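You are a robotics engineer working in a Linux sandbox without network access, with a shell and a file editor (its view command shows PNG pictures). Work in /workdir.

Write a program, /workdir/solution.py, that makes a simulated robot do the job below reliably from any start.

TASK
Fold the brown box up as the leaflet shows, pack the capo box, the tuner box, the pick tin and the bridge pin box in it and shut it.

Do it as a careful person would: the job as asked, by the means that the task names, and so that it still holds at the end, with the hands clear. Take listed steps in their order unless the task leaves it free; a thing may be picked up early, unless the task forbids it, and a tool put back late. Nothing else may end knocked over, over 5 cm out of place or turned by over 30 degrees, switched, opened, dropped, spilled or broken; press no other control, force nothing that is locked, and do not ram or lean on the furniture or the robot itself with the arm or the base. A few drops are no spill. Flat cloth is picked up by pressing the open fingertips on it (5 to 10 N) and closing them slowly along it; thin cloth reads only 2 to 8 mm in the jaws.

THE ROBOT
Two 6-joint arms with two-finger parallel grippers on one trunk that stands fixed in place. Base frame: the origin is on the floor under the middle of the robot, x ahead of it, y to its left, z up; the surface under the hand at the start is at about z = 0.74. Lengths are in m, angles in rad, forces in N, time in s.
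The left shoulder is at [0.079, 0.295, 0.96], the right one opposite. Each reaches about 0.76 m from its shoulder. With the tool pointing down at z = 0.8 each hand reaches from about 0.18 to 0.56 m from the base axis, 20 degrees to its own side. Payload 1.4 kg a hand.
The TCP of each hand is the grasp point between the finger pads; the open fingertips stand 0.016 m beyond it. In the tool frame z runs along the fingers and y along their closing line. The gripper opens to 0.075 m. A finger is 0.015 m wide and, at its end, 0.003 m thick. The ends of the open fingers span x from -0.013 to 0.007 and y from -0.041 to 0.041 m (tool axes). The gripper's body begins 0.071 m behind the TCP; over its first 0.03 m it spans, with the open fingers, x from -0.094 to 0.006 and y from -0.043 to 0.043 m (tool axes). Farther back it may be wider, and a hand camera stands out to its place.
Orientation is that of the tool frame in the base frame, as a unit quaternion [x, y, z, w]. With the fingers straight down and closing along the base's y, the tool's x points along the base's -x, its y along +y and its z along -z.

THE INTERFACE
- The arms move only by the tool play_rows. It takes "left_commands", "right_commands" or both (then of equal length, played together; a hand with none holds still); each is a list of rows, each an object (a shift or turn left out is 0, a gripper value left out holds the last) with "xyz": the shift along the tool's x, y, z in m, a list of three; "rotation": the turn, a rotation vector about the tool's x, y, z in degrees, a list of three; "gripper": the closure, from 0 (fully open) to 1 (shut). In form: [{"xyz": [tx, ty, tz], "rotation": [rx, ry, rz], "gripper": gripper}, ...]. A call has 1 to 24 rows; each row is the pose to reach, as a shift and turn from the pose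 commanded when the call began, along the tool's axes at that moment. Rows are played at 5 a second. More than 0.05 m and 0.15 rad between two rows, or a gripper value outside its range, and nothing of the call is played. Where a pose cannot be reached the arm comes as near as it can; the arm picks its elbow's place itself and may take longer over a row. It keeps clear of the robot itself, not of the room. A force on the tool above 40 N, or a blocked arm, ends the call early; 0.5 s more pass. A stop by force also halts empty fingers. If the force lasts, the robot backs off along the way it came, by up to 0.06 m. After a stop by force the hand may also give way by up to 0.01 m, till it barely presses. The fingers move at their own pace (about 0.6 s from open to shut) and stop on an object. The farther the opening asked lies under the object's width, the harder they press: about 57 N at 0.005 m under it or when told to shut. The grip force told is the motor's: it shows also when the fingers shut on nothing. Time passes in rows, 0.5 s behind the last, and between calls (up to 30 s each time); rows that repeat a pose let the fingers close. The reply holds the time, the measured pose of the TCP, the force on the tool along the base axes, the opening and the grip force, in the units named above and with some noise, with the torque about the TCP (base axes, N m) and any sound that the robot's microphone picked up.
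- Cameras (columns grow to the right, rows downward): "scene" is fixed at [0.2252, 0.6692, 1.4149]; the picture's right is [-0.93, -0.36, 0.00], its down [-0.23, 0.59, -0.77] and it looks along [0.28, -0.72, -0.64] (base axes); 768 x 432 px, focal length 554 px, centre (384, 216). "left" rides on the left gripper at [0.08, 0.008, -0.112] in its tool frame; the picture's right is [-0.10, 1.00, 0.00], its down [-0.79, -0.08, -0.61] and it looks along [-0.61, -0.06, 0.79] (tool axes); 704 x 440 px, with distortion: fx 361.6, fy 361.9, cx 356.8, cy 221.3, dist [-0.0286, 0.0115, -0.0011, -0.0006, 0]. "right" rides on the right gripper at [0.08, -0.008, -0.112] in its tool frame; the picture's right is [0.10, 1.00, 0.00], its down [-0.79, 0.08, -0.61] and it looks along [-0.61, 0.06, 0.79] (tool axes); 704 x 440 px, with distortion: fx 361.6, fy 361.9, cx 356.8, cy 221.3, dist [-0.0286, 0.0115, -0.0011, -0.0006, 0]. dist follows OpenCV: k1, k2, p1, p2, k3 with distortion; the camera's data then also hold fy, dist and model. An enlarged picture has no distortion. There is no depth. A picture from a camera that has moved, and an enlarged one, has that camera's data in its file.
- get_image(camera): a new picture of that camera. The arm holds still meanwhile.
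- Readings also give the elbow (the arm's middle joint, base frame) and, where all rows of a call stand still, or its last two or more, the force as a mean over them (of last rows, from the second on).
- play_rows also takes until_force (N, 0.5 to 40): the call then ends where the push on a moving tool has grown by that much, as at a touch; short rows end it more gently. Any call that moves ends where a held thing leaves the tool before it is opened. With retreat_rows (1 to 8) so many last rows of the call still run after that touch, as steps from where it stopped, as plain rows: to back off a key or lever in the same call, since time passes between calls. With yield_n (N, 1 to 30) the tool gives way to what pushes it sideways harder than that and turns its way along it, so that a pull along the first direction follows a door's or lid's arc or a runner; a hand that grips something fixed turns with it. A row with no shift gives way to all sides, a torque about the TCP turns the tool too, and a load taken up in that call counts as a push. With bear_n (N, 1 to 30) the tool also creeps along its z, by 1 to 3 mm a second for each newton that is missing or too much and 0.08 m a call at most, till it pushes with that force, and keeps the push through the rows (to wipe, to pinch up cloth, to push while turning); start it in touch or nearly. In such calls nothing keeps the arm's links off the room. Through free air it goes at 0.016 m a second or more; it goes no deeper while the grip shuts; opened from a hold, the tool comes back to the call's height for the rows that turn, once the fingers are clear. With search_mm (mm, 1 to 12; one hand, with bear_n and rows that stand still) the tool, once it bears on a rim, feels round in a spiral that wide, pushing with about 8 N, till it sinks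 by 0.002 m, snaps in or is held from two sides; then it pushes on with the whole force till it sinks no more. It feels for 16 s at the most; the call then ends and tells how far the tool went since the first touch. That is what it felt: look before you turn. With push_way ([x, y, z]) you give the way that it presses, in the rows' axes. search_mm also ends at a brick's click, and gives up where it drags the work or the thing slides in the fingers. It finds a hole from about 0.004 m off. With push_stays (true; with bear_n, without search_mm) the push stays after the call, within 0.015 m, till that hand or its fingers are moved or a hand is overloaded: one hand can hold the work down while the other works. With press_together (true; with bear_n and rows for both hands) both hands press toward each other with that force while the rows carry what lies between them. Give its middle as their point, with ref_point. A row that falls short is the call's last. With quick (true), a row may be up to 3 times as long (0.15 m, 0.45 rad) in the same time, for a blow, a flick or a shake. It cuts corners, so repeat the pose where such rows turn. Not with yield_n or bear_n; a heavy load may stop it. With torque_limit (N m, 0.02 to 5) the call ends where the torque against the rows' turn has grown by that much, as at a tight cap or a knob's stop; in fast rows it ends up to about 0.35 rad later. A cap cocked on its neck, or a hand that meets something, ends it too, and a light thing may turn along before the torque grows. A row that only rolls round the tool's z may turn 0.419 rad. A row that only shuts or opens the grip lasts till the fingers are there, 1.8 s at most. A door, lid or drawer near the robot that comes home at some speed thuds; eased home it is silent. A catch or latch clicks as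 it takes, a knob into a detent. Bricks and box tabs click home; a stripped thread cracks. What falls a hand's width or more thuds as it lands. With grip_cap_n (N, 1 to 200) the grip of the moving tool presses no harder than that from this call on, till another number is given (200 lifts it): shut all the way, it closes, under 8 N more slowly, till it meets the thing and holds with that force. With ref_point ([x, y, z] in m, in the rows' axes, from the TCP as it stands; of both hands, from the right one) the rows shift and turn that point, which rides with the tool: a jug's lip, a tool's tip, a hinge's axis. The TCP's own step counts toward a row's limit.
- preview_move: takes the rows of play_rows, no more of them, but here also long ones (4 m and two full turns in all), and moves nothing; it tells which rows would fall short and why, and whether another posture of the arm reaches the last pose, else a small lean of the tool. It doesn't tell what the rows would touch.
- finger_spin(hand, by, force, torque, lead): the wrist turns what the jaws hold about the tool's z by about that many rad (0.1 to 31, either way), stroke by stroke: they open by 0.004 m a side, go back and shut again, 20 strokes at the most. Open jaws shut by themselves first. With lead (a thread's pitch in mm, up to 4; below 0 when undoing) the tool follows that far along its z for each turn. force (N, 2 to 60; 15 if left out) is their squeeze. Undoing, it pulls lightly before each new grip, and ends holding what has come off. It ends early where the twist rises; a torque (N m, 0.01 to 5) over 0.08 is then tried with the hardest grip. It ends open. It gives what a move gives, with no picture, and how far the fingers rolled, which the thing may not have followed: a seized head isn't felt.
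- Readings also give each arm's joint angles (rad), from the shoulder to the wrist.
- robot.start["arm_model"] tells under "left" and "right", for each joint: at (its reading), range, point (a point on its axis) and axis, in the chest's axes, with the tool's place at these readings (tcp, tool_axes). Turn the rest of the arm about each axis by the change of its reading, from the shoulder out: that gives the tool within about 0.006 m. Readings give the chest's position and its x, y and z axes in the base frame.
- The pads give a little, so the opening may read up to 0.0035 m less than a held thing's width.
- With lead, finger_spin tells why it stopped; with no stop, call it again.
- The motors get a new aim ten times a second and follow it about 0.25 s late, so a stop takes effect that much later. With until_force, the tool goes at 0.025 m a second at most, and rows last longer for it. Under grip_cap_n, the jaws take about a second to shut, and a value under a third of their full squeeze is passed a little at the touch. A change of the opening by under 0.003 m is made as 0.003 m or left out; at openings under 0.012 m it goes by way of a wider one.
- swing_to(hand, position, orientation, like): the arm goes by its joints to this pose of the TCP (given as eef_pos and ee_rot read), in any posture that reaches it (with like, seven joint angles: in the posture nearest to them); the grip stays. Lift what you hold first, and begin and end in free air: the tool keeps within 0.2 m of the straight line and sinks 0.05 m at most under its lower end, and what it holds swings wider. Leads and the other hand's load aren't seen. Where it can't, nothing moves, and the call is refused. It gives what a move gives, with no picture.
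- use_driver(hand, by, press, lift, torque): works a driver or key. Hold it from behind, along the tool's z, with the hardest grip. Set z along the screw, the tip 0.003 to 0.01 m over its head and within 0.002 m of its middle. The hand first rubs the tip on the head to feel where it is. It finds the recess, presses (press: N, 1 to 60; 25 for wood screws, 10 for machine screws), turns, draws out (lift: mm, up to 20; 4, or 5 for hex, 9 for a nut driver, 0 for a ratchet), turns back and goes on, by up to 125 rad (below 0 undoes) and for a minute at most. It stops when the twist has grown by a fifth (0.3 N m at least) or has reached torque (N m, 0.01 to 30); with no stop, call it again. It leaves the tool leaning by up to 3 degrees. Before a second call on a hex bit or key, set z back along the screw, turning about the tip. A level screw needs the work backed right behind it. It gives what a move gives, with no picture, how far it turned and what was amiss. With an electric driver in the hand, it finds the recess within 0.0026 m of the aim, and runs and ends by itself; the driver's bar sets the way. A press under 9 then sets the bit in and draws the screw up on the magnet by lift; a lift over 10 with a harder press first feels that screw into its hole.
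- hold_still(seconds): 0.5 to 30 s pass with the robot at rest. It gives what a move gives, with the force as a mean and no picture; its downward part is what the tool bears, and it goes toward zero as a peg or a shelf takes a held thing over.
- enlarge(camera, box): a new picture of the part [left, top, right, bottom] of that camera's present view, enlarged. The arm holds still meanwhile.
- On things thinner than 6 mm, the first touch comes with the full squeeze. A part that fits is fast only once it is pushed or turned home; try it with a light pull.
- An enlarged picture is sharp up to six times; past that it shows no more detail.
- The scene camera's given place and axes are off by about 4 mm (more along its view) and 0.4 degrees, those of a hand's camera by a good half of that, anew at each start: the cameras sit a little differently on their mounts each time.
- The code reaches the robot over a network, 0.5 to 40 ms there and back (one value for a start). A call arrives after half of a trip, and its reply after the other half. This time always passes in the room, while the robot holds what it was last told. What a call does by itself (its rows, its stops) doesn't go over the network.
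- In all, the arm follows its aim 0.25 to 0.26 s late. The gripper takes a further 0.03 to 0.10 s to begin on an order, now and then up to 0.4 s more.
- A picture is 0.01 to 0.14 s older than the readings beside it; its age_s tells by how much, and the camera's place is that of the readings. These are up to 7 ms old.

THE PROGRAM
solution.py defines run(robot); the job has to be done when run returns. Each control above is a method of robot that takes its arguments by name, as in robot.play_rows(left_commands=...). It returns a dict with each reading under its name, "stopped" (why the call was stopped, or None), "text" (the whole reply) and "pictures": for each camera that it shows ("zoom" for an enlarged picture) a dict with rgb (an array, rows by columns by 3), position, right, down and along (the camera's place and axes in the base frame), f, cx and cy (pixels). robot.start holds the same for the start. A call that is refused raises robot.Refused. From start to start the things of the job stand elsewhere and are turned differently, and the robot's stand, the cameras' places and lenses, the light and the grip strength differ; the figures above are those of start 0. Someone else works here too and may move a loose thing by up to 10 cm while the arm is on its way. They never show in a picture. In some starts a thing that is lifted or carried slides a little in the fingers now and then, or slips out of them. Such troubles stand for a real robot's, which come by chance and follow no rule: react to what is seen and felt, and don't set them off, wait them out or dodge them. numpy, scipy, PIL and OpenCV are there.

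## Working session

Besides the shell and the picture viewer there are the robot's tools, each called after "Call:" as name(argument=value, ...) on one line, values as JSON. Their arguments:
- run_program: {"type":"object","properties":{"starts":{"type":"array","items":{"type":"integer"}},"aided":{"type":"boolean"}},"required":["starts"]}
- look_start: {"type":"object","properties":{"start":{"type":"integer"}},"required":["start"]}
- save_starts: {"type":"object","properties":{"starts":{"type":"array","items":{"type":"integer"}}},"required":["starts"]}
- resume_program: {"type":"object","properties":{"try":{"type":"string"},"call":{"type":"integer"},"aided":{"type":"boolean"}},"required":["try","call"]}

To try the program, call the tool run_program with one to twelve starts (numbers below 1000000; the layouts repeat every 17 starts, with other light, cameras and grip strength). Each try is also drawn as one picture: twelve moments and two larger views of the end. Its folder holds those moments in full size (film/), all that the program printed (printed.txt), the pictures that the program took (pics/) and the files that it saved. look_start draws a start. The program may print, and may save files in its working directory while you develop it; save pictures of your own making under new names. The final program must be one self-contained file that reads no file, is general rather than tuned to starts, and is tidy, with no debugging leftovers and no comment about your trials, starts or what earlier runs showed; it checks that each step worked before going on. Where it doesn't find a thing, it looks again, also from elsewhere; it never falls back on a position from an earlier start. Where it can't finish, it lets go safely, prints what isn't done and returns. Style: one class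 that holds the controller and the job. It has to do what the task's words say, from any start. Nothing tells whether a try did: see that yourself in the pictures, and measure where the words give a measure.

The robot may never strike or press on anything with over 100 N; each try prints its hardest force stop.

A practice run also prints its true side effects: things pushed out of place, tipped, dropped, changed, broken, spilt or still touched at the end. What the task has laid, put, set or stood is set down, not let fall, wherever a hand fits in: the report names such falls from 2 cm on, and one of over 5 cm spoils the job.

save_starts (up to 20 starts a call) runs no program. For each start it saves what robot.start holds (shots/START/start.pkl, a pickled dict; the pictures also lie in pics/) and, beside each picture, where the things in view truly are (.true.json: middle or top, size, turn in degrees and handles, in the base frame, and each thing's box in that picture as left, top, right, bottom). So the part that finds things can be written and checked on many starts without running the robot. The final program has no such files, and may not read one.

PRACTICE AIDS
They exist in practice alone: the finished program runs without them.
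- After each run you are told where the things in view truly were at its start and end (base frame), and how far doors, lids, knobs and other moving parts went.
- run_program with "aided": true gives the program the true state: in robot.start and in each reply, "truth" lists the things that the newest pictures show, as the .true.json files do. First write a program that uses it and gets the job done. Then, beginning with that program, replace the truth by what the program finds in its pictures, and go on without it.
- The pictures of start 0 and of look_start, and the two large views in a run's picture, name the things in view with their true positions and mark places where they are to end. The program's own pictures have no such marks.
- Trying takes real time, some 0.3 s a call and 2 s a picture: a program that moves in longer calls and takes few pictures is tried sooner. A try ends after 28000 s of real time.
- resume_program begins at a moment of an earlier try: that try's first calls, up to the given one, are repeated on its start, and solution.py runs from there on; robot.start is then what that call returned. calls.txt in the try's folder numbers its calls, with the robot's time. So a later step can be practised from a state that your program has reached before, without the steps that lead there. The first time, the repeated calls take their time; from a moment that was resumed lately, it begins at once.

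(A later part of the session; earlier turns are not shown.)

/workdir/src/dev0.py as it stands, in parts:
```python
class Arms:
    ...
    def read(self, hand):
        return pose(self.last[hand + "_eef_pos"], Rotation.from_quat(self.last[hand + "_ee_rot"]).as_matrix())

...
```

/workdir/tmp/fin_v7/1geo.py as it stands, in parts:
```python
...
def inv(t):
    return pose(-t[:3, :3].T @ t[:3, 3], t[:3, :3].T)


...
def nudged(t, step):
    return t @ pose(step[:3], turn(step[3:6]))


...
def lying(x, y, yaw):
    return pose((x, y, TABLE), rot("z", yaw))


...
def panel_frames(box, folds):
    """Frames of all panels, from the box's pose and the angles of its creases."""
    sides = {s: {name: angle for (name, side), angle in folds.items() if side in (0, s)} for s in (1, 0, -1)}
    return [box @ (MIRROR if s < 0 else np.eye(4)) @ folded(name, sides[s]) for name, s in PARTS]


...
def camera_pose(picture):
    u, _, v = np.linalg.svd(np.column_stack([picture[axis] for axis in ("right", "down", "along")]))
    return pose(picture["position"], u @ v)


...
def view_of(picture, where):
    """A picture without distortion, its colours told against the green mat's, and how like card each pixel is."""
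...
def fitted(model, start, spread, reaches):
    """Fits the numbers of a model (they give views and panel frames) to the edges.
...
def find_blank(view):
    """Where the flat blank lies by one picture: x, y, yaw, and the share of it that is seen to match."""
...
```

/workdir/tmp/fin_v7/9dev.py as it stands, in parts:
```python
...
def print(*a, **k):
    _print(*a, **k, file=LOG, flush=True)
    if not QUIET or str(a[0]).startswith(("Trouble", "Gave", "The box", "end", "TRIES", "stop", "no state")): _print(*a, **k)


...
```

```bash
cd /workdir; sed -n 330,660p fin/3class.py
```

```text
        self.folds.update({(name, s if (name, s) in CREASES else 0): angle for name, angle in folds.items()})

    def fold(self, name, s=0):
        return self.folds[name, s]

    def lid_folds(self, **others):
        return {"back": self.fold("back"), "lid": self.fold("lid"), **others}

    # -------------------------------------------------------------------------------------- folding
    def under_body(self):
        """How far (mm) the flat blank's front end reaches in under the robot's body."""
        return 1000 * (BODY - carry(self.box, [(-0.165, v, 0) for v in (-0.08, 0.08)])[:, 0].min())

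    def slide_blank(self, mm):
        """Drags the flat blank away from the robot, under a fingertip of each hand; it follows them about half the way."""
        spot = moved(on_floor(4, 60), u=350 - 1000 * self.box[0, 3])
        self.travel(1, *[to(moved(spot, z=60), gap=0)] * 2)
        self.move(1, *[[moved(spot, z=10), to(spot, (0, 0, -4))]] * 2, rest=1)
        self.box = moved(self.box, u=2 * mm)
        self.move(1, *[[to(spot, (3, 0, -4))]] * 2, step=10, rest=2)
        self.move(1, *[[to(moved(spot, z=6), SLACK), moved(spot, z=50)]] * 2)
        self.box = moved(self.box, u=-mm)

    def tip_blank(self, s):
        """Pins the far side wall down and tips the blank up by its near edge: that creases the far side and lifts the near one."""
        def pin(z):
            return at((-20, 102, z), lean(33, 0, 90), CORNER)

        def tipping(tilt):
            squeeze, lift = np.interp(tilt, (0, 15), (4.5, 9)), np.interp(tilt, (0, 20), (0, 1.8))
            return to(on_blank_edge(tilt), rot("x", tilt) @ (0, -squeeze, lift))
        if self.fold("side", -s) > 55:
            self.take_side(-s, to(on_blank_edge(0, 8, 70), gap=OPEN), 0)
            self.move(-s, [side_grip(0, 9)], swing=0.04)
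            return
        self.travel(s, to(on_blank_edge(0, 8, 70), gap=OPEN), to(pin(70), gap=OPEN))
        if self.fold("side", -s) > 10:
            self.move(-s, [pin(15), pin(3), to(push=(0, 0, -22))], step=10)
            return
        self.move(s, [on_blank_edge(0, 7, 15)], [pin(15)], rest=1)
        self.settle(1, -1)
        self.move(s, [on_blank_edge(0, 4), to(push=(0, 0, -4))], [pin(3), to(push=(0, 0, -22))], step=6)
        self.move(s, [to(on_blank_edge(0), (0, -4.5, -4))], step=2, rest=1)
        self.move(s, [tipping(tilt) for tilt in (0.5, 2, 5, *range(9, 46, 4), 39, 33, 27, 21)])
        self.move(s, [to(on_blank_edge(19), SLACK), on_blank_edge(19, 25)])
        self.expect(-s, side=18)

    def fold_side(self, s):
        """Folds a side wall well past upright, so that it springs back to upright; works where along it the arms reach best."""
        middle = self.box
        self.box = middle @ pose((np.clip(0.39 - middle[0, 3], -0.04, 0.045), 0, 0))
        try:
            self.turn_side(s)
        finally:
            self.box = middle

    def turn_side(self, s):
        def under(v, z):
            return at((0, v, z), lean(52, 12), TIP + (0, 0.013, 0))
        hold, start = [on_floor(4), to(push=(0, 0, -20))], max(34, self.fold("side", s))
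        if self.fold("side", s) < (20 if self.again() else 9):
            self.tip_blank(s)
            self.move(s, [to(under(150, 50), gap=24), under(140, 12), under(116, 10)], swing=0.14)
            self.move(-s, [to(None, SLACK, max(40, self.gap[-s])), to(), moved(self.here(-s), z=50), to(on_floor(56), gap=0), *hold])
        else:
            self.travel(s, to(under(150, 80), gap=24), to(on_floor(80), gap=0))
            low = 4.5 + min(15, max(0, self.fold("side", s) - 15) / 4)
            self.move(s, [under(137, 16), under(137, low + 2)], [on_floor(13), *hold], step=20)
            self.move(s, [under(137, low)])
            self.settle(s)
            self.move(s, [under(128, low + 0.5), under(120, low + 3)], step=5)
        angles = (*np.arange(start, 95, 8), 98, 109, 120, 131, 142, 150, 157)
        self.move(s, [on_side(angle, np.interp(angle, (90, 130, 142, 157), (5, 7, 11, 23))) for angle in angles], rest=2)
        for force in (27, 30):
            if carry(self.tool(s), TIP)[2] > TABLE + 0.0145:
                self.move(s, [on_side(157, force)], rest=2)
        self.move(s, [on_side(angle, max(0, angle - 90) / 10) for angle in (130, 115, 100, 88)] + [moved(on_side(85, 0)[0], v=15, z=30)])
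        self.move(s, [moved(self.here(s), z=30)], [to(push=SLACK), on_floor(75, 40)], step=25)
        self.expect(s, side=88, **{ear: -30 for ear in ("fear", "bear") if self.fold(ear, s) < 30})

    def fold_ears(self, s):
        """Turns both ears of a side wall in, well past square, and stands the wall up again."""
        ears = [name for name in ("fear", "bear") if self.fold(name, s) < 68]
        starts = {name: min(self.fold(name, s), 40) - 18 for name in ears}
        self.travel(s, on_ear(ears[0], starts[ears[0]], 0, 10, 55) if ears else beside_wall(70, 0, 10, 55), to(on_floor(80), gap=0))
        self.move(-s, [on_floor(13), on_floor(4), to(push=(0, 0, -12))], step=25)
        for name, start in starts.items():
            self.move(s, [on_ear(name, start, 0, 10, 45), on_ear(name, start, 0, 8)], step=30, swing=0.14)
            self.move(s, [on_ear(name, angle, np.interp(angle, (-30, 20, 60, 160), (0.5, 1.5, 1.2, 1.3)))
                          for angle in np.linspace(start + 20, 160, 10)], swing=0.14, rest=1)
            self.move(s, [on_ear(name, angle) for angle in (120, 95, 70)] + [on_ear(name, 65, up=45)], step=30, swing=0.14)
            self.expect(s, **{name: 85})
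        self.move(s, [beside_wall(70, 0, 10, 40), beside_wall(70, 0, 8), beside_wall(92, 3)], step=25, swing=0.14, rest=1)
        self.move(s, [beside_wall(80, 0, 5), beside_wall(80, 0, 5, 55)], [to(), to(push=SLACK), on_floor(75, 40)], step=25)
        self.expect(s, side=87)

    def take_side(self, s, other=None, u=40):
        """Takes the box by a side wall, while the other hand goes to a way point."""
        self.travel(s, to(drawn_back(side_grip(u), 65), gap=30 if self.clicks else 40), other)
        self.move(s, [side_grip(u)], step=25)
        self.grip(s, "side wall", 2.8)

    def arch(self, s):
        """Lifts the box by a side wall, so that the other hand gets at the flat front end; creases the back wall against the table."""
        def arched(pitch, back=0):
            """The floor with its front raised and the back wall folded, drawn nearer, while the tuck's end rests on the table."""
            hinge, nearer = np.array([69, 0, HALF]) / 1000, 2 * pitch + (1000 * self.box[0, 3] - ahead) * min(1, pitch / 32)
            return moved(pose(hinge, rot("y", pitch)) @ pose(-hinge), u=-nearer, z=207 * np.sin(np.radians(pitch - back)))
        for ahead in (382, 392, 402, 412):
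            waiting = moved(drawn_back(arched(32) @ inner_grip(), 10), v=75)
            if self.reaches(-s, [waiting, *(arched(*angles) @ inner_grip() for angles in ((32, 0), (41, 32), (48, 48)))]):
                break
        self.take_side(s, to(waiting, gap=68))
        self.box[0, 3], self.lifted = max(self.box[0, 3], ROLLING), {s: side_grip()}
        self.move(s, [arched(pitch) @ side_grip(tilt=sag) for pitch, sag in ((10, 7), (20, 10), (32, 11))], step=20, rest=1)
        self.holds(s, "side wall", 2.8)
        self.move(-s, [drawn_back(arched(32) @ inner_grip(), mm) for mm in (10, 0)], step=30, swing=0.14)
        self.grip(-s, "inner wall", 2.8)
        arch = [arched(34, 14), arched(41, 32), arched(48, 48)]
        self.move(-s, [to(t @ inner_grip(), (1, 0, 1.5)) for t in arch], [to(t @ side_grip(), (-1, 0, -4)) for t in arch], step=12, rest=1)
        lower = [(arched(pitch, pitch), top, inner) for pitch, top, inner in ((38, 11, 13), (25, 12, 35), (12, 13, 57), (0, 13, 72))]
        self.move(-s, [to(t @ inner_grip(0, top, inner), (0, 0, -2, 0, 0.3)) for t, top, inner in lower],
                  [to(t @ side_grip(), SLACK) for t, _, _ in lower], step=12)
        self.lifted = {}

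    def crease_ends(self, s):
        """This hand holds a side wall; the other takes the inner wall by its faces, and creases it and the front wall."""
        front, top, inner = (self.fold(name) for name in ("front", "top", "inner"))
        if front + top + inner < 35:
            self.arch(s)
            self.expect(back=13)
        else:
            standing = inner_grip(front, top, max(inner, 65 - front - top))
            self.take_side(s, to(drawn_back(standing, 50), gap=44))
            self.move(-s, [standing], step=20)
            self.grip(-s, "inner wall", 2.8)
        self.move(-s, [to(inner_grip(0, 12, inner), (0, 0, -8, 0, 0.2)) for inner in (80, 92, 108)], [to(push=(0, 0, -12))], rest=1)
        self.move(-s, [to(inner_grip(0, 6, 72), (0, 0, -2, 0, 0.05))]
                  + [to(inner_grip(front, 3, 61 - front / 7), 4.5 * inward("front", {"front": front})) for front in (5, 15, 30, 45, 58, 70)], rest=1)
        end = inner_grip(33, 2, 58)
        self.move(-s, [to(end, SLACK), to(gap=40), to(), drawn_back(end, 50)])
        self.move(s, [to(push=SLACK), to(gap=40), to(), drawn_back(side_grip(), 65)], [moved(self.here(-s), v=30, z=30)], step=20)
        self.expect(front=25, inner=59)

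    def roll_front(self, s):
        """Raises the front wall and rolls the inner wall down over the ears; a wall that is curled already is taken from above."""
        start, curled = max(27, self.fold("front") + 5), self.fold("top") + self.fold("inner") > 88
        below = (jaws((-50, 60), 27, 70) if curled else raising(start, 0, 8))[0]
        self.take_side(-s, to(moved(below, u=max(0, 1000 * (ROLLING - self.box[0, 3])) - 10, z=80), gap=0))
        self.box[0, 3] = max(self.box[0, 3], ROLLING)
        self.move(-s, [side_grip()])
        self.grip(s)
        if curled:
            self.move(s, [to(gap=70), moved(below, u=-5, z=25), below], [to(push=(0, -1, -12))], step=20)
            self.move(s, [jaws((-10, 65), 27, 70, (2, 0, 0))], step=10, rest=1)
            self.move(s, [jaws((-37, 57), 27, 38, (2, 0, 0))], step=10, rest=3)
        else:
            self.move(s, [moved(below, u=-10, z=12), below], step=20)
            steps = [(front, 1 + front / 17) for front in np.linspace(start + 2, 88, 5)]
            self.move(s, [raising(front, force) for front, force in steps], [to(push=(-force / 2, -1, -12)) for _, force in steps], rest=1)
            self.move(s, [raising(75, 1), raising(50), raising(40), rolling(45, 1, 57, 25, 12, clear=12)], [to(push=(0, -1, -12))], step=20)
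        for step in ((52, 1, 60, 25, 12, (1, 0, 0)), (70, 2, 72, 25, 12, (2, 0, -1)), (86, 4, 88, 22, 6, (1.5, 0, -3)),
                     (89, 8, 108, 20, 1, (1, 0, -4)), (90, 12, 125, 18, 0, (2, 0, -4)), (90, 25, 135, 12, -1, (3, 0, -4, 0, 0.05)),
                     (90, 60, 118, 4, -2, (3, 0, -3, 0, 0.08))):
            if step[0] > 88 or not curled:
                self.move(s, [rolling(*step)], rest=1)
        self.grip(s, "front wall", 10)
        self.move(-s, [to(push=SLACK), to(gap=40), to(), drawn_back(side_grip(), 65)], [to(push=(0, 0, -5))], step=20)
        self.press_tabs(s)

    def latch(self, s):
        """Takes the rolled front wall between the jaws again, to press its tabs home."""
        self.travel(s, jaws((-25, 80), 0, 65), on_top(90, v=90))
        self.move(s, [jaws((-25, 18), 0, 65), jaws((-52, 16), -3, 24)], rest=1)
        self.press_tabs(s)

    def press_tabs(self, s):
        """The other hand presses on the wall's top, while this one squeezes the inner wall's foot over the slots."""
        self.box = self.box @ pose((np.clip(carry(self.local(s, self.tool(s)), TIP)[0] + 0.0657, -0.006, 0.006), 0, 0))
        self.move(-s, [on_top(80), on_top(60)], [jaws((-59.5, 15), -3, 12.5)], step=25, swing=0.14)
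        self.settle(-s)
        self.move(-s, [on_top(52, 4), on_top(49, 26)], rest=1)
        for force in (10, 20, 35, 60):
            self.grip(s, force=force)
            self.move(-s, [to()], rest=2)
            if not self.clicks:
                self.move(s, [to(gap=15.5)], rest=3)
            if self.clicks:
                break
        self.move(s, [jaws((-45, 18), 0, 30), jaws((-25, 22), 0, 60)], [on_top(49, 8)], rest=1)
        self.move(s, [moved(jaws((-25, 80), 0, 60)[0], v=30)], [on_top(50), on_top(90, v=80)], step=20)
        self.expect(**dict(front=89, top=82, inner=97) if self.clicks else dict(front=54, top=40, inner=75))

    def take_front(self, s, other=None):
        """Holds the box down by its front wall, while the other hand goes to a way point."""
        self.travel(s, to(moved(front_grip(), z=60), gap=40), other)
        self.move(s, [front_grip()], step=20)
        self.grip(s, "front wall", 9.6, force=12)
        self.move(s, [to(push=(0, 0, -8))])

    def leave_front(self, s, others=()):
        self.move(s, [to(push=SLACK), to(gap=40), to(), to(), moved(front_grip(), z=60)], others, step=20)

    def station(self):
        """A free place nearby that suits the steps to come, with the front crease still on the table; and how much better it is."""
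        now, (low, high) = place_of(self.box), np.array(STATIONS[self.clicks > 0])
        points = np.vstack([carry(frame, points + 0.008 * ways)[::3] for frame, (points, ways) in zip(panel_frames(np.eye(4), self.folds), RIMS)])
        points = points[(points[:, 2] < 0.022) & (points[:, 0] > -0.075)]

        def merit(place):
            overhang = self.table_edge + (0.08 if self.clicks else 0.13) - place[0]
            return -((np.maximum(low - place, 0) * (2000, 300, 3) + np.maximum(place - high, 0) * (700, 300, 3)).sum()
                     + abs(place - now) @ (30, 30, 0.2) + 5000 * max(0, overhang)
                     + 3 * cluttered(self.views, carry(lying(*place), points)).sum())
        best = searched(merit, now, (0.015, 0.015, 4), ([], [], [0]))
        return lying(*best), merit(best) - merit(now)

    def shift(self, s):
        """Carries the box by a side wall, just off the table, to its station."""
        goal = self.station()[0]
        self.take_side(s, u=0)
        self.move(s, [moved(side_grip(0), z=8)])
        self.box = goal
        self.move(s, [moved(side_grip(0), z=8), side_grip(0)], step=12, swing=0.06, rest=1)
        self.move(s, [to(gap=30), to(), drawn_back(side_grip(0), 65)], step=20)

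    def raise_lid(self, s):
        """Raises the back wall by the lid's wing, then creases the lid."""
        def clamp(back, lid, push, off=0):
            return to(lid_grip("lid", {"back": back, "lid": lid}, (188, 66), off=off), push)
        back, lid = self.fold("back"), max(0, self.fold("lid"))
        outside = moved(under_lid(back, lid)[0], v=40)
        self.take_front(-s, to(moved(outside, z=60), gap=32))
        self.move(s, [outside], step=25)
        self.move(s, [under_lid(back, lid)], step=12, rest=1)
        self.move(s, [under_lid(angle, lid, 1.5) for angle in np.linspace(back + 7, 88 - lid, 6)], swing=0.14, rest=1)
        self.move(s, [clamp(86 - lid, lid, None, 13), clamp(88 - lid, lid, (-1.5, 0, 0))])
        self.grip(s, "lid", 2.8)
        self.move(s, [clamp(89, 6, (-2.5, 0, 0))], rest=1)
        self.move(s, [clamp(*folds, (-1, 0, -1, 0, -0.1)) for folds in ((80, 25), (65, 50), (52, 72), (45, 94))], rest=1)
        self.move(s, [clamp(44, 48, SLACK), to(gap=40), to(), moved(clamp(44, 48, SLACK)[0], v=80)])
        self.leave_front(-s)
        self.expect(back=43, lid=47)

    def fold_wing(self, s):
        """The other hand clamps the lid; this one turns the wing in by its faces, then sweeps and pinches it flat."""
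        def wing(angle, v=104, off=0):
            return lid_grip("wing", {**upright, "wing": angle}, (188, v), 42 if off else 60, off)

        def fork(v, depth, gap, force=0):
            return to(wing(0, v, depth - gap / 2), (0, -force, 0), gap)
        spots, side, most = (((188, 140), (188, 66)), 42, 118) if self.fold("wing", -s) < 30 else (((252, 88), (221, 57)), 38, 113)
        start, upright = self.fold("wing", s), self.lid_folds(lid=max(self.fold("lid"), 90 - self.fold("back")))
        clamp = lid_grip("lid", upright, spots[1], side)
        ready, near = (pose(lid_grip("lid", self.lid_folds(), spot, side)[:3, 3], clamp[:3, :3]) for spot in spots)
        self.travel(s, to(wing(min(start, 50), 145), gap=40), to(ready, gap=30))
        self.move(-s, [near], step=20)
        self.settle(-s)
        self.grip(-s, "lid", 2.8)
        self.move(-s, [clamp])
        if start < 45:
            self.move(s, [wing(start)], step=25)
            self.grip(s, "wing", 2.8)
            self.move(s, [wing(angle) for angle in np.linspace(start, most, 6)[1:]], swing=0.14, rest=1)
            self.move(s, [wing(95), wing(68), to(gap=24), wing(68, 138)], step=20, swing=0.14)
        self.move(s, [wing(35, 145), fork(128, 20, 32), to(), fork(108, 20, 32)], step=20, swing=0.14)
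        self.settle(s)
        for *where, force in ((87, 20, 32, 4), (74, 20, 29, 8), (60, 20, 23, 9), (52, 18, 20, 6), (52, 13.1, 14.5, 1)):
            self.move(s, [fork(*where, force)], [to(push=(0, -force, 0))], step=12, rest=1)
        self.move(s, [to(wing(0, 56, 21), SLACK, 60), to(), wing(0, 125, 21)], [to(push=SLACK)], rest=1)
        self.move(-s, [near, to(gap=30), to(), ready])
        self.expect(s, wing=92)

    def fold_tuck(self, s):
        """Turns the tuck in by its faces, with the lid leaned back and under a light pull."""
        def tuck(back, lid, angle):
            return lid_grip("tuck", {"back": back, "lid": lid, "tuck": angle}, (256, 48), 62)
        back, lid, start = self.fold("back"), self.fold("lid"), self.fold("tuck")
        self.take_front(-s, to(drawn_back(tuck(back, lid, start), 45), gap=40))
        self.move(s, [tuck(back, lid, start)], step=25)
        self.grip(s, "tuck", 2.8)
        steps = ((0, 0, 20, 0), (1, 10, 50, 1.5), (2, 18, 80, 2.5), (2, 24, 112, 3))
        steps = [(tuck(back - b, lid - l, angle), pull) for b, l, angle, pull in steps if angle > start]
        self.move(s, [to(t, (0.3 * pull, 0, pull, 0, -0.2)) for t, pull in steps], [to(push=(-pull, 0, -8)) for _, pull in steps], swing=0.14, rest=1)
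        end = tuck(back, lid - 2, 60)
        self.move(s, [to(tuck(back - 1, lid - 12, 85), (0, 0, 1.5)), to(end, SLACK), to(gap=24), drawn_back(end, 45)],
                  [to(push=(-1, 0, -8)), to(push=(0, 0, -8))], step=20, swing=0.14)
        self.leave_front(-s, [moved(self.here(s), v=30)])
        self.expect(tuck=50)

    def square_front(self, s):
        """Presses the rolled front wall's top down square, now that no hand needs to hold it any more."""
        self.travel(s, on_top(90, v=8))
        self.move(s, [on_top(60, v=8)], step=25)
        self.settle(s)
        self.move(s, [on_top(52, 4, 8), on_top(49, 26, 8), to(push=(9, -4, -30))], rest=2)
        self.move(s, [on_top(50, v=8), on_top(90, v=8)])

    def shut(self, s):
        """This hand brings back wall and lid over; the other stops the box, guides the tuck in and presses the lid down."""
        back, lid = self.fold("back"), self.fold("lid")
        stop, first = against("front", {"front": 90}, (-104, -28), lean(22, 35, 90)), behind_lid(back, lid, 24, 8)
        self.travel(s, to(moved(first, u=-5, v=100, z=10), gap=24), to(moved(stop, u=-20, z=60), gap=0))
        self.move(s, [first], [moved(stop, u=-8), stop], step=20)
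        self.settle(-s)
        back = min(back, 43)  # the wings clear the ears only if the back wall rises before the lid comes over
        self.move(s, [to(behind_lid(back + rise, lid, gap), gap=gap) for rise, lid, gap in ((5, 45, 42), (12, 50, 57), (20, 55, OPEN))], rest=1)
        for back, lid, force, down in [(angle, 48, 2, 1) for angle in (45, 60, 75) if angle > back + 23] + [(90, 44, 5, 1), (90, 66, 5, 2.5)]:
            self.move(s, [to(straddling(back, lid), (-force, 0, -down))], [to(push=(force, 0, 0))], rest=1)
        self.move(s, [to(push=(-1.5, 0, -2.5))], [to(push=SLACK), moved(stop, u=-27, z=15), shoehorn(-104, 66)], swing=0.14)
        self.settle(-s)
        self.guide_tuck(s)
        self.move(-s, [on_lid(74, 8), on_lid(82), to(on_lid(89), (0, 0, -1))], [to(), to(push=SLACK), moved(self.here(s), z=20)], rest=2)
        if self.miss(-s)[2] > 1:
            self.move(-s, [to(push=(0, 0, -4))], rest=2)
        self.move(-s, [to(push=SLACK), on_lid(90, 50)], [moved(self.here(s), v=30, z=50)])
        self.expect(back=89, lid=91, tuck=88)

    def press_lid(self, s):
        """Presses a lid home that still stands ajar."""
        self.travel(s, on_lid(76, 30))
        self.move(s, [on_lid(78), to(on_lid(90), (0, 0, -8))], rest=2)
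        self.move(s, [to(push=SLACK), on_lid(90, 50)])
        self.expect(back=89, lid=91)

    def guide_tuck(self, s):
        """This hand lowers the lid while the other keeps the tuck turned in; each pushes harder by what it falls short."""
        steps = [(-86, 67, 1.5, 66, 3), (-72, 66, 3, 66, 4), (-62, 64, 4, 66, 5), (-55, 62, 4, 69, 6), (-55, 57, 4, 75, 7)] + [(-56, 53, 4, 81, 7)] * 5
        extra = np.zeros((2, 3))
        for u, z, force, lid, down in steps:
            guiding, lowering = extra + ((force, 0, 0), (-force, 0, -down))
```

```bash
cd /workdir; sed -n 660,960p fin/3class.py
```

```text
            guiding, lowering = extra + ((force, 0, 0), (-force, 0, -down))
            self.move(-s, [to(shoehorn(u, z), guiding)], [to(straddling(90, lid), lowering)], swing=0.14, rest=1)
            extra = np.clip(extra - np.array([self.miss(-s), self.miss(s)]) * (0.2, 0, 0.2), -8, 8)
            if lid - self.miss(s)[2] > 79:
                break
        self.move(-s, [to(moved(self.here(-s), u=-12, z=5), SLACK), moved(self.here(-s), u=-35, z=15), moved(self.here(-s), u=-35, z=50)],
                  [to(push=(-1.5, 0, -4.5))], step=20)

    # -------------------------------------------------------------------------------------- packing
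    def survey(self, s, x, y, side):
        """A picture of the table round a spot, from the hand's own side."""
        bearing, reach = np.degrees(np.arctan2(s * y - 0.3, x - 0.06)), np.hypot(x - 0.06, s * y - 0.3)
        axes = rot("z", bearing) @ lean(side, np.interp(reach, (0.25, 0.4, 0.65), (-10, 8, 35)), 90)
        self.travel(s, to(self.local(s, lying(0, 0, 0) @ mirrored(s, viewing((1000 * x, 1000 * s * y, 0), axes, 380))), gap=OPEN), self.lookout(-s, 36))
        return self.view(s)

    def find(self, name):
        """Searches for a thing, first where it was last seen; gives the hand that is over it."""
        def hints():
            if name in self.things:
                yield self.things[name][0][:2, 3]
            for view in (*self.views, None):
                misfit, place, _ = find_thing(view or self.view(0), name)
                if misfit < 6:
                    yield place[:2, 3]
            yield from ((x, s * y) for x, y in ((0.4, 0.2), (0.4, 0.33), (0.58, 0.22), (0.25, 0.08)) for s in HAND)
        for spot in hints():
            for side in (-12, 6):
                s = 1 if carry(inv(self.box), (*spot, TABLE))[1] > 0 else -1
                view = self.survey(s, *spot, side)
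                misfit, place, size = find_thing(view, name, self.again())
                if misfit < (3.5 if self.again() and side > 0 else 1.8) and np.linalg.norm(place[:2, 3] - spot) < 0.06:
                    self.things[name] = place, size
                    self.views.append(view)
                    return s
                if misfit > 12:
                    break
                spot = place[:2, 3]
        raise RuntimeError(f"the {name} is not to be found")

    def slots(self, s, name):
        """The freest places in the box for a thing, and what speaks against each."""
        size, own, slots = self.things[name][1], THINGS[name][3], []
        for row, side, flip in [(row, side, flip) for row in ROWS for side in (s, -s) for flip in (90, -90)]:
            slot = self.box @ pose(np.array([row, side * (68 - size[0] / 2), 2 * HALF]) / 1000, rot("z", flip))
            shared = self.shared_ground(name, slot, size)
            slots.append((shared, moved(slot, z=18 * (shared > 300)), 0.15 * (row != own) + 0.1 * (side != s)))
        return [(slot, cost) for shared, slot, cost in slots if shared < 150 + min(slot[0] for slot in slots)]

    def shared_ground(self, name, place, size):
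        """How much (mm2) of a thing's ground at this place other things cover too."""
        return sum(cv2.intersectConvexConvex(*(hull(block(*thing)[:, :2] * 1000) for thing in ((place, size), other)))[0]
                   for key, other in self.things.items() if key != name)

    def edges(self):
        return np.vstack([carry(frame, edge[::2]) for frame, (edge, _) in zip(panel_frames(self.box, self.folds), RIMS)])

    def card_between(self, t, gap):
        """Whether jaws at this pose would close on an edge of the box."""
        x, y, z = 1000 * carry(inv(t), self.edges()).T
        return np.any((abs(y) < gap / 2 + 4) & (z < 15) & (x < 9) & (x > np.interp(-z, -FINGER[:, 0], FINGER[:, 1]) - 3))

    def in_the_way(self, s, t, gap):
        """How deep (mm) an arm with its tool at this pose would reach into the edges of the box's panels."""
        points, (ends, radii) = self.edges()[:, None], shell(s, joints_for(s, t)[0], gap)
        start, way = ends[:, 0], ends[:, 1] - ends[:, 0]
        share = np.clip(((points - start) * way).sum(2) / (way * way).sum(1), 0, 1)
        return max(0, 1000 * (radii - np.linalg.norm(points - start - share[..., None] * way, axis=2)).max() - 2)

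    def crowding(self, s, name, t, gap):
        """What speaks against a hand at this pose by a thing: the box, and whatever else stands round the thing."""
        (place, size), points = self.things[name], carry(t, hand_points(gap))
        points = points[(points[:, 2] < TABLE + 0.075) & (abs(carry(inv(place), points)[:, :2]) > np.add(size[:2], 8) / 2000).any(1)]
        return 0.003 * cluttered(self.views, points).sum() + 0.025 * self.in_the_way(s, t, gap + 15)

    def plan(self, s, name):
        """The best way to take a thing and set it in, if there is one: the tool's pose on the thing, the width held, the thing's place to be."""
        (place, size), plans, slots = self.things[name], [], self.slots(s, name)
        tilts = range(0, 21 if place[2, 2] > 0.9 else 41, 5)
        for quarter, tilt in [(quarter, tilt) for quarter in range(4) for tilt in tilts if size[1 - quarter % 2] < 64]:
            width = size[1 - quarter % 2]
            hold = at((0, 0, size[2] / 2 + tilt / 18), rot("z", 90 * quarter) @ lean(0, tilt), (0.0005, 0, 0.009))
            take = place @ hold
            reach = ease(s, take, moved(take, z=40), drawn_back(take, 70))
            if reach > 0 and not self.card_between(take, width + 14):
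                cost = self.crowding(s, name, take, width + 14) + 0.08 * (quarter % 2) + tilt / 1000
                for slot, against_it in slots:
                    margin = min(reach, ease(s, slot @ hold, moved(slot @ hold, z=60)))
                    if margin > 0 and (quarter % 2 == 0 or self.local(s, slot)[0, 3] < 0):  # a crosswise hand has no room next to the lid
                        plans.append((margin - cost - against_it - 0.004 * self.in_the_way(s, slot @ hold, width + 5), hold, width, slot))
        for merit, hold, width, slot in sorted(plans, key=lambda plan: -plan[0]):
            take, put = self.local(s, place @ hold), self.local(s, slot @ hold)
            if merit > -0.12 * self.tries.count(self.tries[-1]) and self.reaches(s, [drawn_back(take, 70), take, *self.route(s, take, put), put]):
                return hold, width, slot

    def route(self, s, take, put):
        """Poses that lift a thing, carry it low round the box's corner, turn it beside the box and bring it over its place."""
        spin = (joints_for(s, self.placed(s, put))[0] - joints_for(s, self.placed(s, take))[0]) @ (-1, 0, 0, 0, 0, 1)
        angle = rotvec(put[:3, :3] @ take[:3, :3].T)[2]
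        angle += 2 * np.pi * np.round((spin - angle) / (2 * np.pi))
        if take[1, 3] < 0.1 and abs(angle) < 2:
            return [moved(take, z=58), moved(put, z=58)]
        lift = moved(take, z=58 if take[1, 3] < 0.1 else 30)
        corner, beside = moved(lift, v=max(0, 165 - 1000 * take[1, 3]))[:3, 3], np.array([-0.015, 0.175, put[2, 3] + 0.03])
        low = [pose(corner + min(1, share) * (beside - corner), turn((0, 0, max(0, share - 0.5) * angle)) @ take[:3, :3]) for share in np.linspace(0, 1.5, 7)]
        return [lift, *low, moved(low[-1], z=28), moved(put, z=58)]

    def draw_near(self, s, name):
        """Slides a thing toward the room beside the box: with the fingertips behind it where they fit, else pressing on its top."""
        (place, size), options = self.things[name], []
        corners = 1000 * block(self.local(s, place), size)
        middle = corners.mean(0) * (1, 1, 0)
        if abs(middle[0]) < 70 and middle[1] < 87:
            raise RuntimeError(f"the {name} cannot be taken as it lies in the box")
        way = (np.array([0, 185, 0]) - middle) * (middle[1] > 130, 1, 0)
        far, way = np.clip(np.linalg.norm(way), 30, 80), way / np.linalg.norm(way)
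        for behind, z, force in ((20 - ((corners - middle) @ way).min(), 7, 0), (8, size[2], 5)):
            start, end = middle - behind * way + (0, 0, z), middle + (far - max(behind - 20, 8)) * way + (0, 0, z)
            shoulder = 1000 * self.local(s, pose((0.06, 0.3 * s, 0)))[:2, 3] - start[:2]
            u, v = shoulder / np.linalg.norm(shoulder) * np.interp(np.linalg.norm(shoulder), (400, 680), (5, 48))
            front = -u - np.interp(carry(self.placed(s, pose(start / 1000)), (0, 0, 0))[0], (BODY, BODY + 0.09), (28, 0))
            for spin in range(-90, 121, 30):
                path = [at(spot, lean(v, front, spin)) for spot in (start + (0, 0, 60), *np.linspace(start, end, 7), end + (0, 0, 60))]
                poses = [self.placed(s, t) for t in path]
                if carry(poses[1], hand_points(0)[-30:])[:, 2].min() > TABLE + 0.03:
                    options.append((max(self.crowding(s, name, t, 0) for t in poses) + 0.03 * force - ease(s, *poses) - spin / 2000, force, path))
        for _, force, path in sorted(options, key=lambda option: option[0]):
            if self.reaches(s, path):
                self.travel(s, to(path[0], gap=0))
                self.move(s, [moved(path[1], z=18)])
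                self.settle(s)
                self.move(s, [to(path[1], (0, 0, -force)), to(), path[-2], to(), to(moved(path[-2], *-4 * way), SLACK), path[-1]], step=10)
                self.things[name] = pose(self.box[:3, :3] @ (far * way * (1, s, 0) / 1000)) @ place, size
                return
        raise RuntimeError(f"the {name} is out of reach")

    def pack(self, name):
        """Takes a thing, carries it low to the box, sets it down on the floor and looks that it lies there."""
        s = self.find(name)
        if self.packed(name):
            return
        plan = self.plan(s, name)
        if not plan:
            return self.draw_near(s, name)
        (hold, width, slot), before = plan, self.things[name][0]
        self.travel(s, drawn_back(self.local(s, before @ hold), 70))
        misfit, place, size = find_thing(self.view(s), name, before[2, 2] < 0.9)
        clear = misfit < (2.5 if before[2, 2] > 0.9 else 3.5)
        if clear:
            self.things[name] = place @ pose(r=rot("z", 180 * (place[:3, 0] @ before[:3, 0] < 0))), size
        (place, size), wary = self.things[name], self.tries.count(self.tries[-1]) % 2
        if wary and not clear or max(abs(place_of(inv(before) @ place)) / (0.018, 0.018, 15)) > 1:
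            raise RuntimeError(f"the {name} is not where it was")
        take, put = self.local(s, place @ hold), self.local(s, slot @ hold)
        self.move(s, [to(drawn_back(take, 28), gap=width + 14)], step=20)
        self.settle(s)
        if wary and matches(self.view(s), name, [place], size)[0] < 0.55:
            raise RuntimeError(f"the {name} is not between the fingers")
        self.move(s, [take], step=10, rest=1)
        self.grip(s, name, width, force=25)
        self.lifted = {s: take}
        lift, *route = self.route(s, take, put)
        self.move(s, [lift])
        self.holds(s, name, width)
        self.move(s, route, step=22, swing=0.12)
        self.settle(s)
        self.lifted = {s: put}
        self.holds(s, name, width)
        slides = np.outer(np.arange(-36, 37, 2), np.cross(self.tool(s)[:3, 1], (0, 0, 1)))  # how it may have slid in the jaws
        shares = matches(self.view(s), name, [moved(self.tool(s) @ inv(hold), *slide) for slide in slides], size)
        if shares.max() > 0.65:
            put = self.lifted[s] = self.local(s, moved(slot, *-slides[shares.argmax()]) @ hold)
            self.move(s, [moved(put, z=58)])
        self.move(s, [moved(put, z=10), to(put, (0, 0, -1.5))], step=10, rest=1)
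        self.lifted = {}
        self.move(s, [to(push=SLACK), to(gap=width + 6), to(), to(), drawn_back(put, 25), moved(drawn_back(put, 25), z=70)], step=12)
        self.things[name] = slot, size
        self.inspect(s)

    def inspect(self, s):
        """Looks into the box; what is neither seen there nor covered is not packed."""
        self.travel(s, to(at((0, 30, 135), lean(0, 8, 90)), gap=OPEN))
        view = self.view(s)
        for name in [name for name in self.things if self.packed(name)]:
            misfit, place, size = find_thing(view, name, True)
            if misfit < 8:
                self.things[name] = place, size
            elif self.shared_ground(name, *self.things[name]) < 300:
                del self.things[name]

    def packed(self, name):
        """Whether a thing lies in the box, clear of tuck, wings and lid; what juts out at the back, the back wall will push in."""
        if name not in self.things:
            return False
        corners = 1000 * carry(inv(self.box), block(*self.things[name]))
        return bool(np.all((corners > (-55, -80, -9)) & (corners < (64 + 8 * self.tries.count(f"packing the {name}"), 80, 42))))

    # -------------------------------------------------------------------------------------- the job
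    def tray_steps(self):
        """Steps in their order: name, whether it is seen to be done, the creases that it works, and the way to do it."""
        fold, s = self.fold, self.nearer_hand()
        flat = max(fold("side", 1), fold("side", -1)) < 9
        first = s if flat else max(HAND, key=lambda hand: fold("side", hand))
        rolled, ears = self.clicks > 0 or fold("front") > 75 and fold("top") + fold("inner") > 115, "side fear bear"
        yield "drawing the blank out", not flat or self.under_body() < 0, "", self.slide_blank, self.under_body() + 10
        for hand in (first, -first):
            name = f"the {HAND[hand]} side"  # a wall that went far enough has bent its ears back
            firm = abs(fold("fear", hand)) + abs(fold("bear", hand)) > 36 or self.tries.count(name) > 1
            yield name, rolled or firm and fold("side", hand) > 68, ears, self.fold_side, hand
        yield "placing the box", rolled or self.placed_well("placing the box"), "side", self.shift, s
        for hand in (-first, first):
            yield f"the {HAND[hand]} ears", rolled or min(fold("fear", hand), fold("bear", hand), fold("side", hand) - 12) > 68, ears, self.fold_ears, hand
        yield "creasing the ends", rolled or (fold("top") + fold("inner") > 45 and fold("front") > 13), "side back front top inner", self.crease_ends, s
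        yield "the front wall", rolled, "front top inner", self.roll_front, -s
        yield "the tabs", self.clicks > 0, "front top inner", self.latch, -s

    def lid_steps(self):
        fold, s = self.fold, self.nearer_hand()
        yield "placing the tray", self.placed_well("placing the tray"), "", self.shift, s
        yield "the lid", fold("back") > 30 and fold("lid") > 28, "back lid", self.raise_lid, -s
        for hand in HAND:
            name = f"the {HAND[hand]} wing"
            yield name, fold("wing", hand) > 84 or self.runs.count(name) > 2, "back lid wing", self.fold_wing, hand
        yield "the tuck", fold("tuck") > 32 or self.runs.count("the tuck") > 1, "back lid tuck", self.fold_tuck, -s
        yield "squaring the front wall", "squaring the front wall" in self.tries[-1:], "", self.square_front, s

    def packing_steps(self):
        yield "placing the open box", self.things or self.placed_well("placing the open box"), "", self.shift, self.nearer_hand()
        for name in sorted(THINGS, key=lambda thing: self.tries.count(f"packing the {thing}") // 3):
            yield f"packing the {name}", self.packed(name), "back lid", self.pack, name

    def shutting_steps(self):
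        back, lid, s = self.fold("back"), self.fold("lid"), self.nearer_hand()
        down, failures, anew = back > 80 and back + lid > 166, self.tries.count("shutting the lid"), self.tries.count("the tuck anew")
        yield "placing the full box", down or self.placed_well("placing the full box", 30), "", self.shift, s
        yield "the tuck anew", down or anew >= (failures if self.fold("tuck") < 30 else failures // 3), "back lid", self.fold_tuck, -s
        yield "the front wall anew", down or self.tries.count("the front wall anew") >= anew, "", self.square_front, s
        yield "shutting the lid", down, "back lid wing tuck", self.shut, -s
        yield "pressing the lid home", back + lid > 175, "back lid", self.press_lid, s

    def nearer_hand(self):
        return 1 if self.box[1, 3] > 0 else -1

    def placed_well(self, name, gain=12):
        """Whether another place would be little better; the more so if the box has just been placed."""
        return self.station()[1] < (120 if name in self.tries[-1:] else 40 if name in self.tries else gain)

    def again(self):
        """Whether the present step has been tried before."""
        return self.tries[-1] in self.tries[:-1]

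    def attempt(self, name, step, *arguments):
        """Runs a step; on trouble both hands let go."""
        try:
            step(*arguments)
            self.runs.append(name)
            return True
        except RuntimeError as trouble:
            print(f"Trouble with {name}: {trouble}")
            self.let_go()
            return False

    def insist(self, name, step):
        if not any(self.attempt(name, step) for _ in range(3)):
            raise RuntimeError(f"{name} failed again and again")

    def work(self):
        """Goes through the stages; within each it always does the first step that is not seen to be done."""
        self.insist("looking at the box", self.look)
        while self.stages:
            todo = [step for step in getattr(self, self.stages[0])() if not step[1]]
            if not todo:
                self.stages.pop(0)
                continue
            name, _, creases, step, argument = todo[0]
            if self.tries.count(name) > 7:
                raise RuntimeError(f"{name} failed again and again")
            self.tries.append(name)
            self.worked = creases.split()
            self.attempt(name, step, argument)
            self.insist("looking at the box", self.look)

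    def run(self):
        try:
            self.insist("the calibration", self.calibrate)
            self.work()
            print("The box is folded, packed and shut.")
        except RuntimeError as trouble:
            print(f"Gave up: {trouble}. Not done:", ", ".join(step[0] for stage in self.stages for step in getattr(self, stage)() if not step[1]))


def run(robot):
    BoxPacker(robot).run()
```

```bash
cd /workdir; cat tools/mont.py; cat tmp/mk.py; python3 tools/mont.py tmp/m108.png 3 1500 runs/149_start108/pics/000_scene.png runs/149_start108/pics/00[56]_*.png runs/149_start108/pics/01[0257]_left.png runs/149_start108/pics/03[13]_right.png
```

```text
import cv2, sys, numpy as np
# mont.py out cols width files...
out, cols, w = sys.argv[1], int(sys.argv[2]), int(sys.argv[3])
ims=[]
for f in sys.argv[4:]:
    im=cv2.imread(f); im=cv2.resize(im,(w,int(w*im.shape[0]/im.shape[1])),interpolation=cv2.INTER_AREA)
    cv2.putText(im,f.split('/')[-1][:-4],(4,14),0,0.45,(0,0,255),1); ims.append(im)
h=max(i.shape[0] for i in ims)
ims=[np.pad(i,((0,h-i.shape[0]),(0,0),(0,0))) for i in ims]
while len(ims)%cols: ims.append(ims[0]*0)
cv2.imwrite(out,np.vstack([np.hstack(ims[k:k+cols]) for k in range(0,len(ims),cols)]))
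import sys, json, cv2, numpy as np
exec(open('/workdir/fin/1geo.py').read())
def load(f):
    p=json.load(open(f[:-4]+'.json')); p['rgb']=cv2.imread(f)[...,::-1]
    return view_of(p, camera_pose(p)), p
out=[]
for f,name in [(a.split(':')[0],a.split(':')[1]) for a in sys.argv[1:]]:
    v,p=load(f)
    im=np.ascontiguousarray(p['rgb'][...,::-1])
    for spots in patches(v,name):
        if cv2.contourArea(spots)>100: cv2.polylines(im,[spots.astype(np.int32)],True,(255,0,255),1)
    g='/workdir/tmp/mk_%d.png'%len(out); cv2.imwrite(g,im); out.append(g)
import subprocess; subprocess.run(['python3','/workdir/tools/mont.py','/workdir/tmp/m.png','2','560']+out)
```

```bash
cd /workdir; python3 tools/mont.py tmp/m108.png 3 500 runs/149_start108/pics/000_scene.png runs/149_start108/pics/00[56]_*.png runs/149_start108/pics/01[0257]_left.png runs/149_start108/pics/03[13]_right.png
cat > tmp/c108.py <<'E'
import sys, json, cv2, numpy as np, glob
exec(open('/workdir/fin/1geo.py').read())
def load(f):
    p=json.load(open(f[:-4]+'.json')); p['rgb']=cv2.imread(f)[...,::-1]
    return view_of(p, camera_pose(p)), p
flat=panel_frames(np.eye(4), {})
for f in sorted(glob.glob(sys.argv[1]+'/pics/*t.png'))[2:20]:
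    view,p=load(f)
    fb=find_blank(view)
    guess = inv(lying(*fb[:3])) @ view["pose"]
    scale = np.repeat([0.03, 0.08], 3)
    step, sureness, (found, sought) = fitted(lambda n: ([{**view, "pose": nudged(guess, n)}], flat), np.zeros(6), scale, (24, 16, 8, 4, 2))
    print(f[-14:], np.round(fb,3), found.sum(), sought.sum(), np.round(view['white'],3), np.round(step,3))
E
python3 tmp/c108.py runs/149_start108
```

```text
s/005_left.png [ 0.386  0.006 -6.     1.128] 261.0 270 (0.109+0.157j) [-0.01  -0.008 -0.004 -0.019  0.024  0.008]
/006_right.png [ 0.418  0.018 -4.     1.04 ] 293.0 305 (0.129+0.09j) [-0.04   0.011  0.026  0.038  0.065  0.023]
s/010_left.png [ 3.86e-01  2.00e-03 -6.00e+00  7.54e-01] 180.0 228 (0.112+0.154j) [-0.003 -0.008 -0.001 -0.019  0.011 -0.011]
s/012_left.png [ 3.82e-01  2.00e-03 -6.00e+00  6.72e-01] 166.0 203 (0.109+0.155j) [ 0.    -0.013 -0.008 -0.036 -0.002  0.009]
s/015_left.png [ 3.78e-01  2.00e-03 -8.00e+00  8.25e-01] 180.0 231 (0.113+0.152j) [ 0.013 -0.007 -0.005 -0.01  -0.028  0.007]
s/017_left.png [ 3.860e-01  6.000e-03 -8.000e+00  1.013e+00] 237.0 278 (0.112+0.151j) [ 0.008 -0.007 -0.004 -0.014 -0.016 -0.001]
s/020_left.png [ 0.394  0.006 -6.     0.951] 202.0 227 (0.106+0.155j) [-0.005 -0.003 -0.    -0.002  0.025  0.   ]
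s/022_left.png [ 3.86e-01  2.00e-03 -6.00e+00  9.45e-01] 225.0 266 (0.11+0.154j) [-0.01   0.002  0.002  0.005  0.028 -0.001]
s/024_left.png [ 3.820e-01  2.000e-03 -4.000e+00  1.039e+00] 222.0 228 (0.105+0.158j) [-0.023 -0.005 -0.001 -0.01   0.058  0.01 ]
s/027_left.png [ 0.378 -0.002 -2.     1.033] 230.0 239 (0.107+0.155j) [-0.036 -0.01  -0.011 -0.027  0.083  0.007]
/031_right.png [  0.43    0.026 -16.      0.862] 192.0 245 (0.193+0.069j) [ 0.02   0.03   0.037  0.051 -0.127  0.112]
/033_right.png [ 4.50e-01  1.00e-02 -1.60e+01  7.99e-01] 53.0 227 (0.136+0.088j) [ 0.001 -0.014  0.005 -0.037 -0.007  0.017]
/036_right.png [ 0.242  0.118 44.     0.095] 0.0 47 (-0.029+0.188j) [0. 0. 0. 0. 0. 0.]
/038_right.png [  0.426   0.038 -34.      0.833] 50.0 264 (0.187+0.066j) [ 0.048  0.032  0.024  0.099 -0.139 -0.024]
/041_right.png [ 0.526 -0.17  20.     0.099] 0.0 15 (-0.023+0.187j) [0. 0. 0. 0. 0. 0.]
/043_right.png [ 0.406  0.018 -2.     0.833] 194.0 236 (0.159+0.066j) [-0.036 -0.011  0.016 -0.022  0.098 -0.02 ]
/046_right.png [ 0.414 -0.206  8.     0.09 ] 0.0 17 (-0.033+0.193j) [0. 0. 0. 0. 0. 0.]
/048_right.png [0.474 0.022 4.    0.546] 134.0 272 (0.105+0.101j) [ 0.032 -0.024  0.02  -0.043 -0.097  0.01 ]
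```

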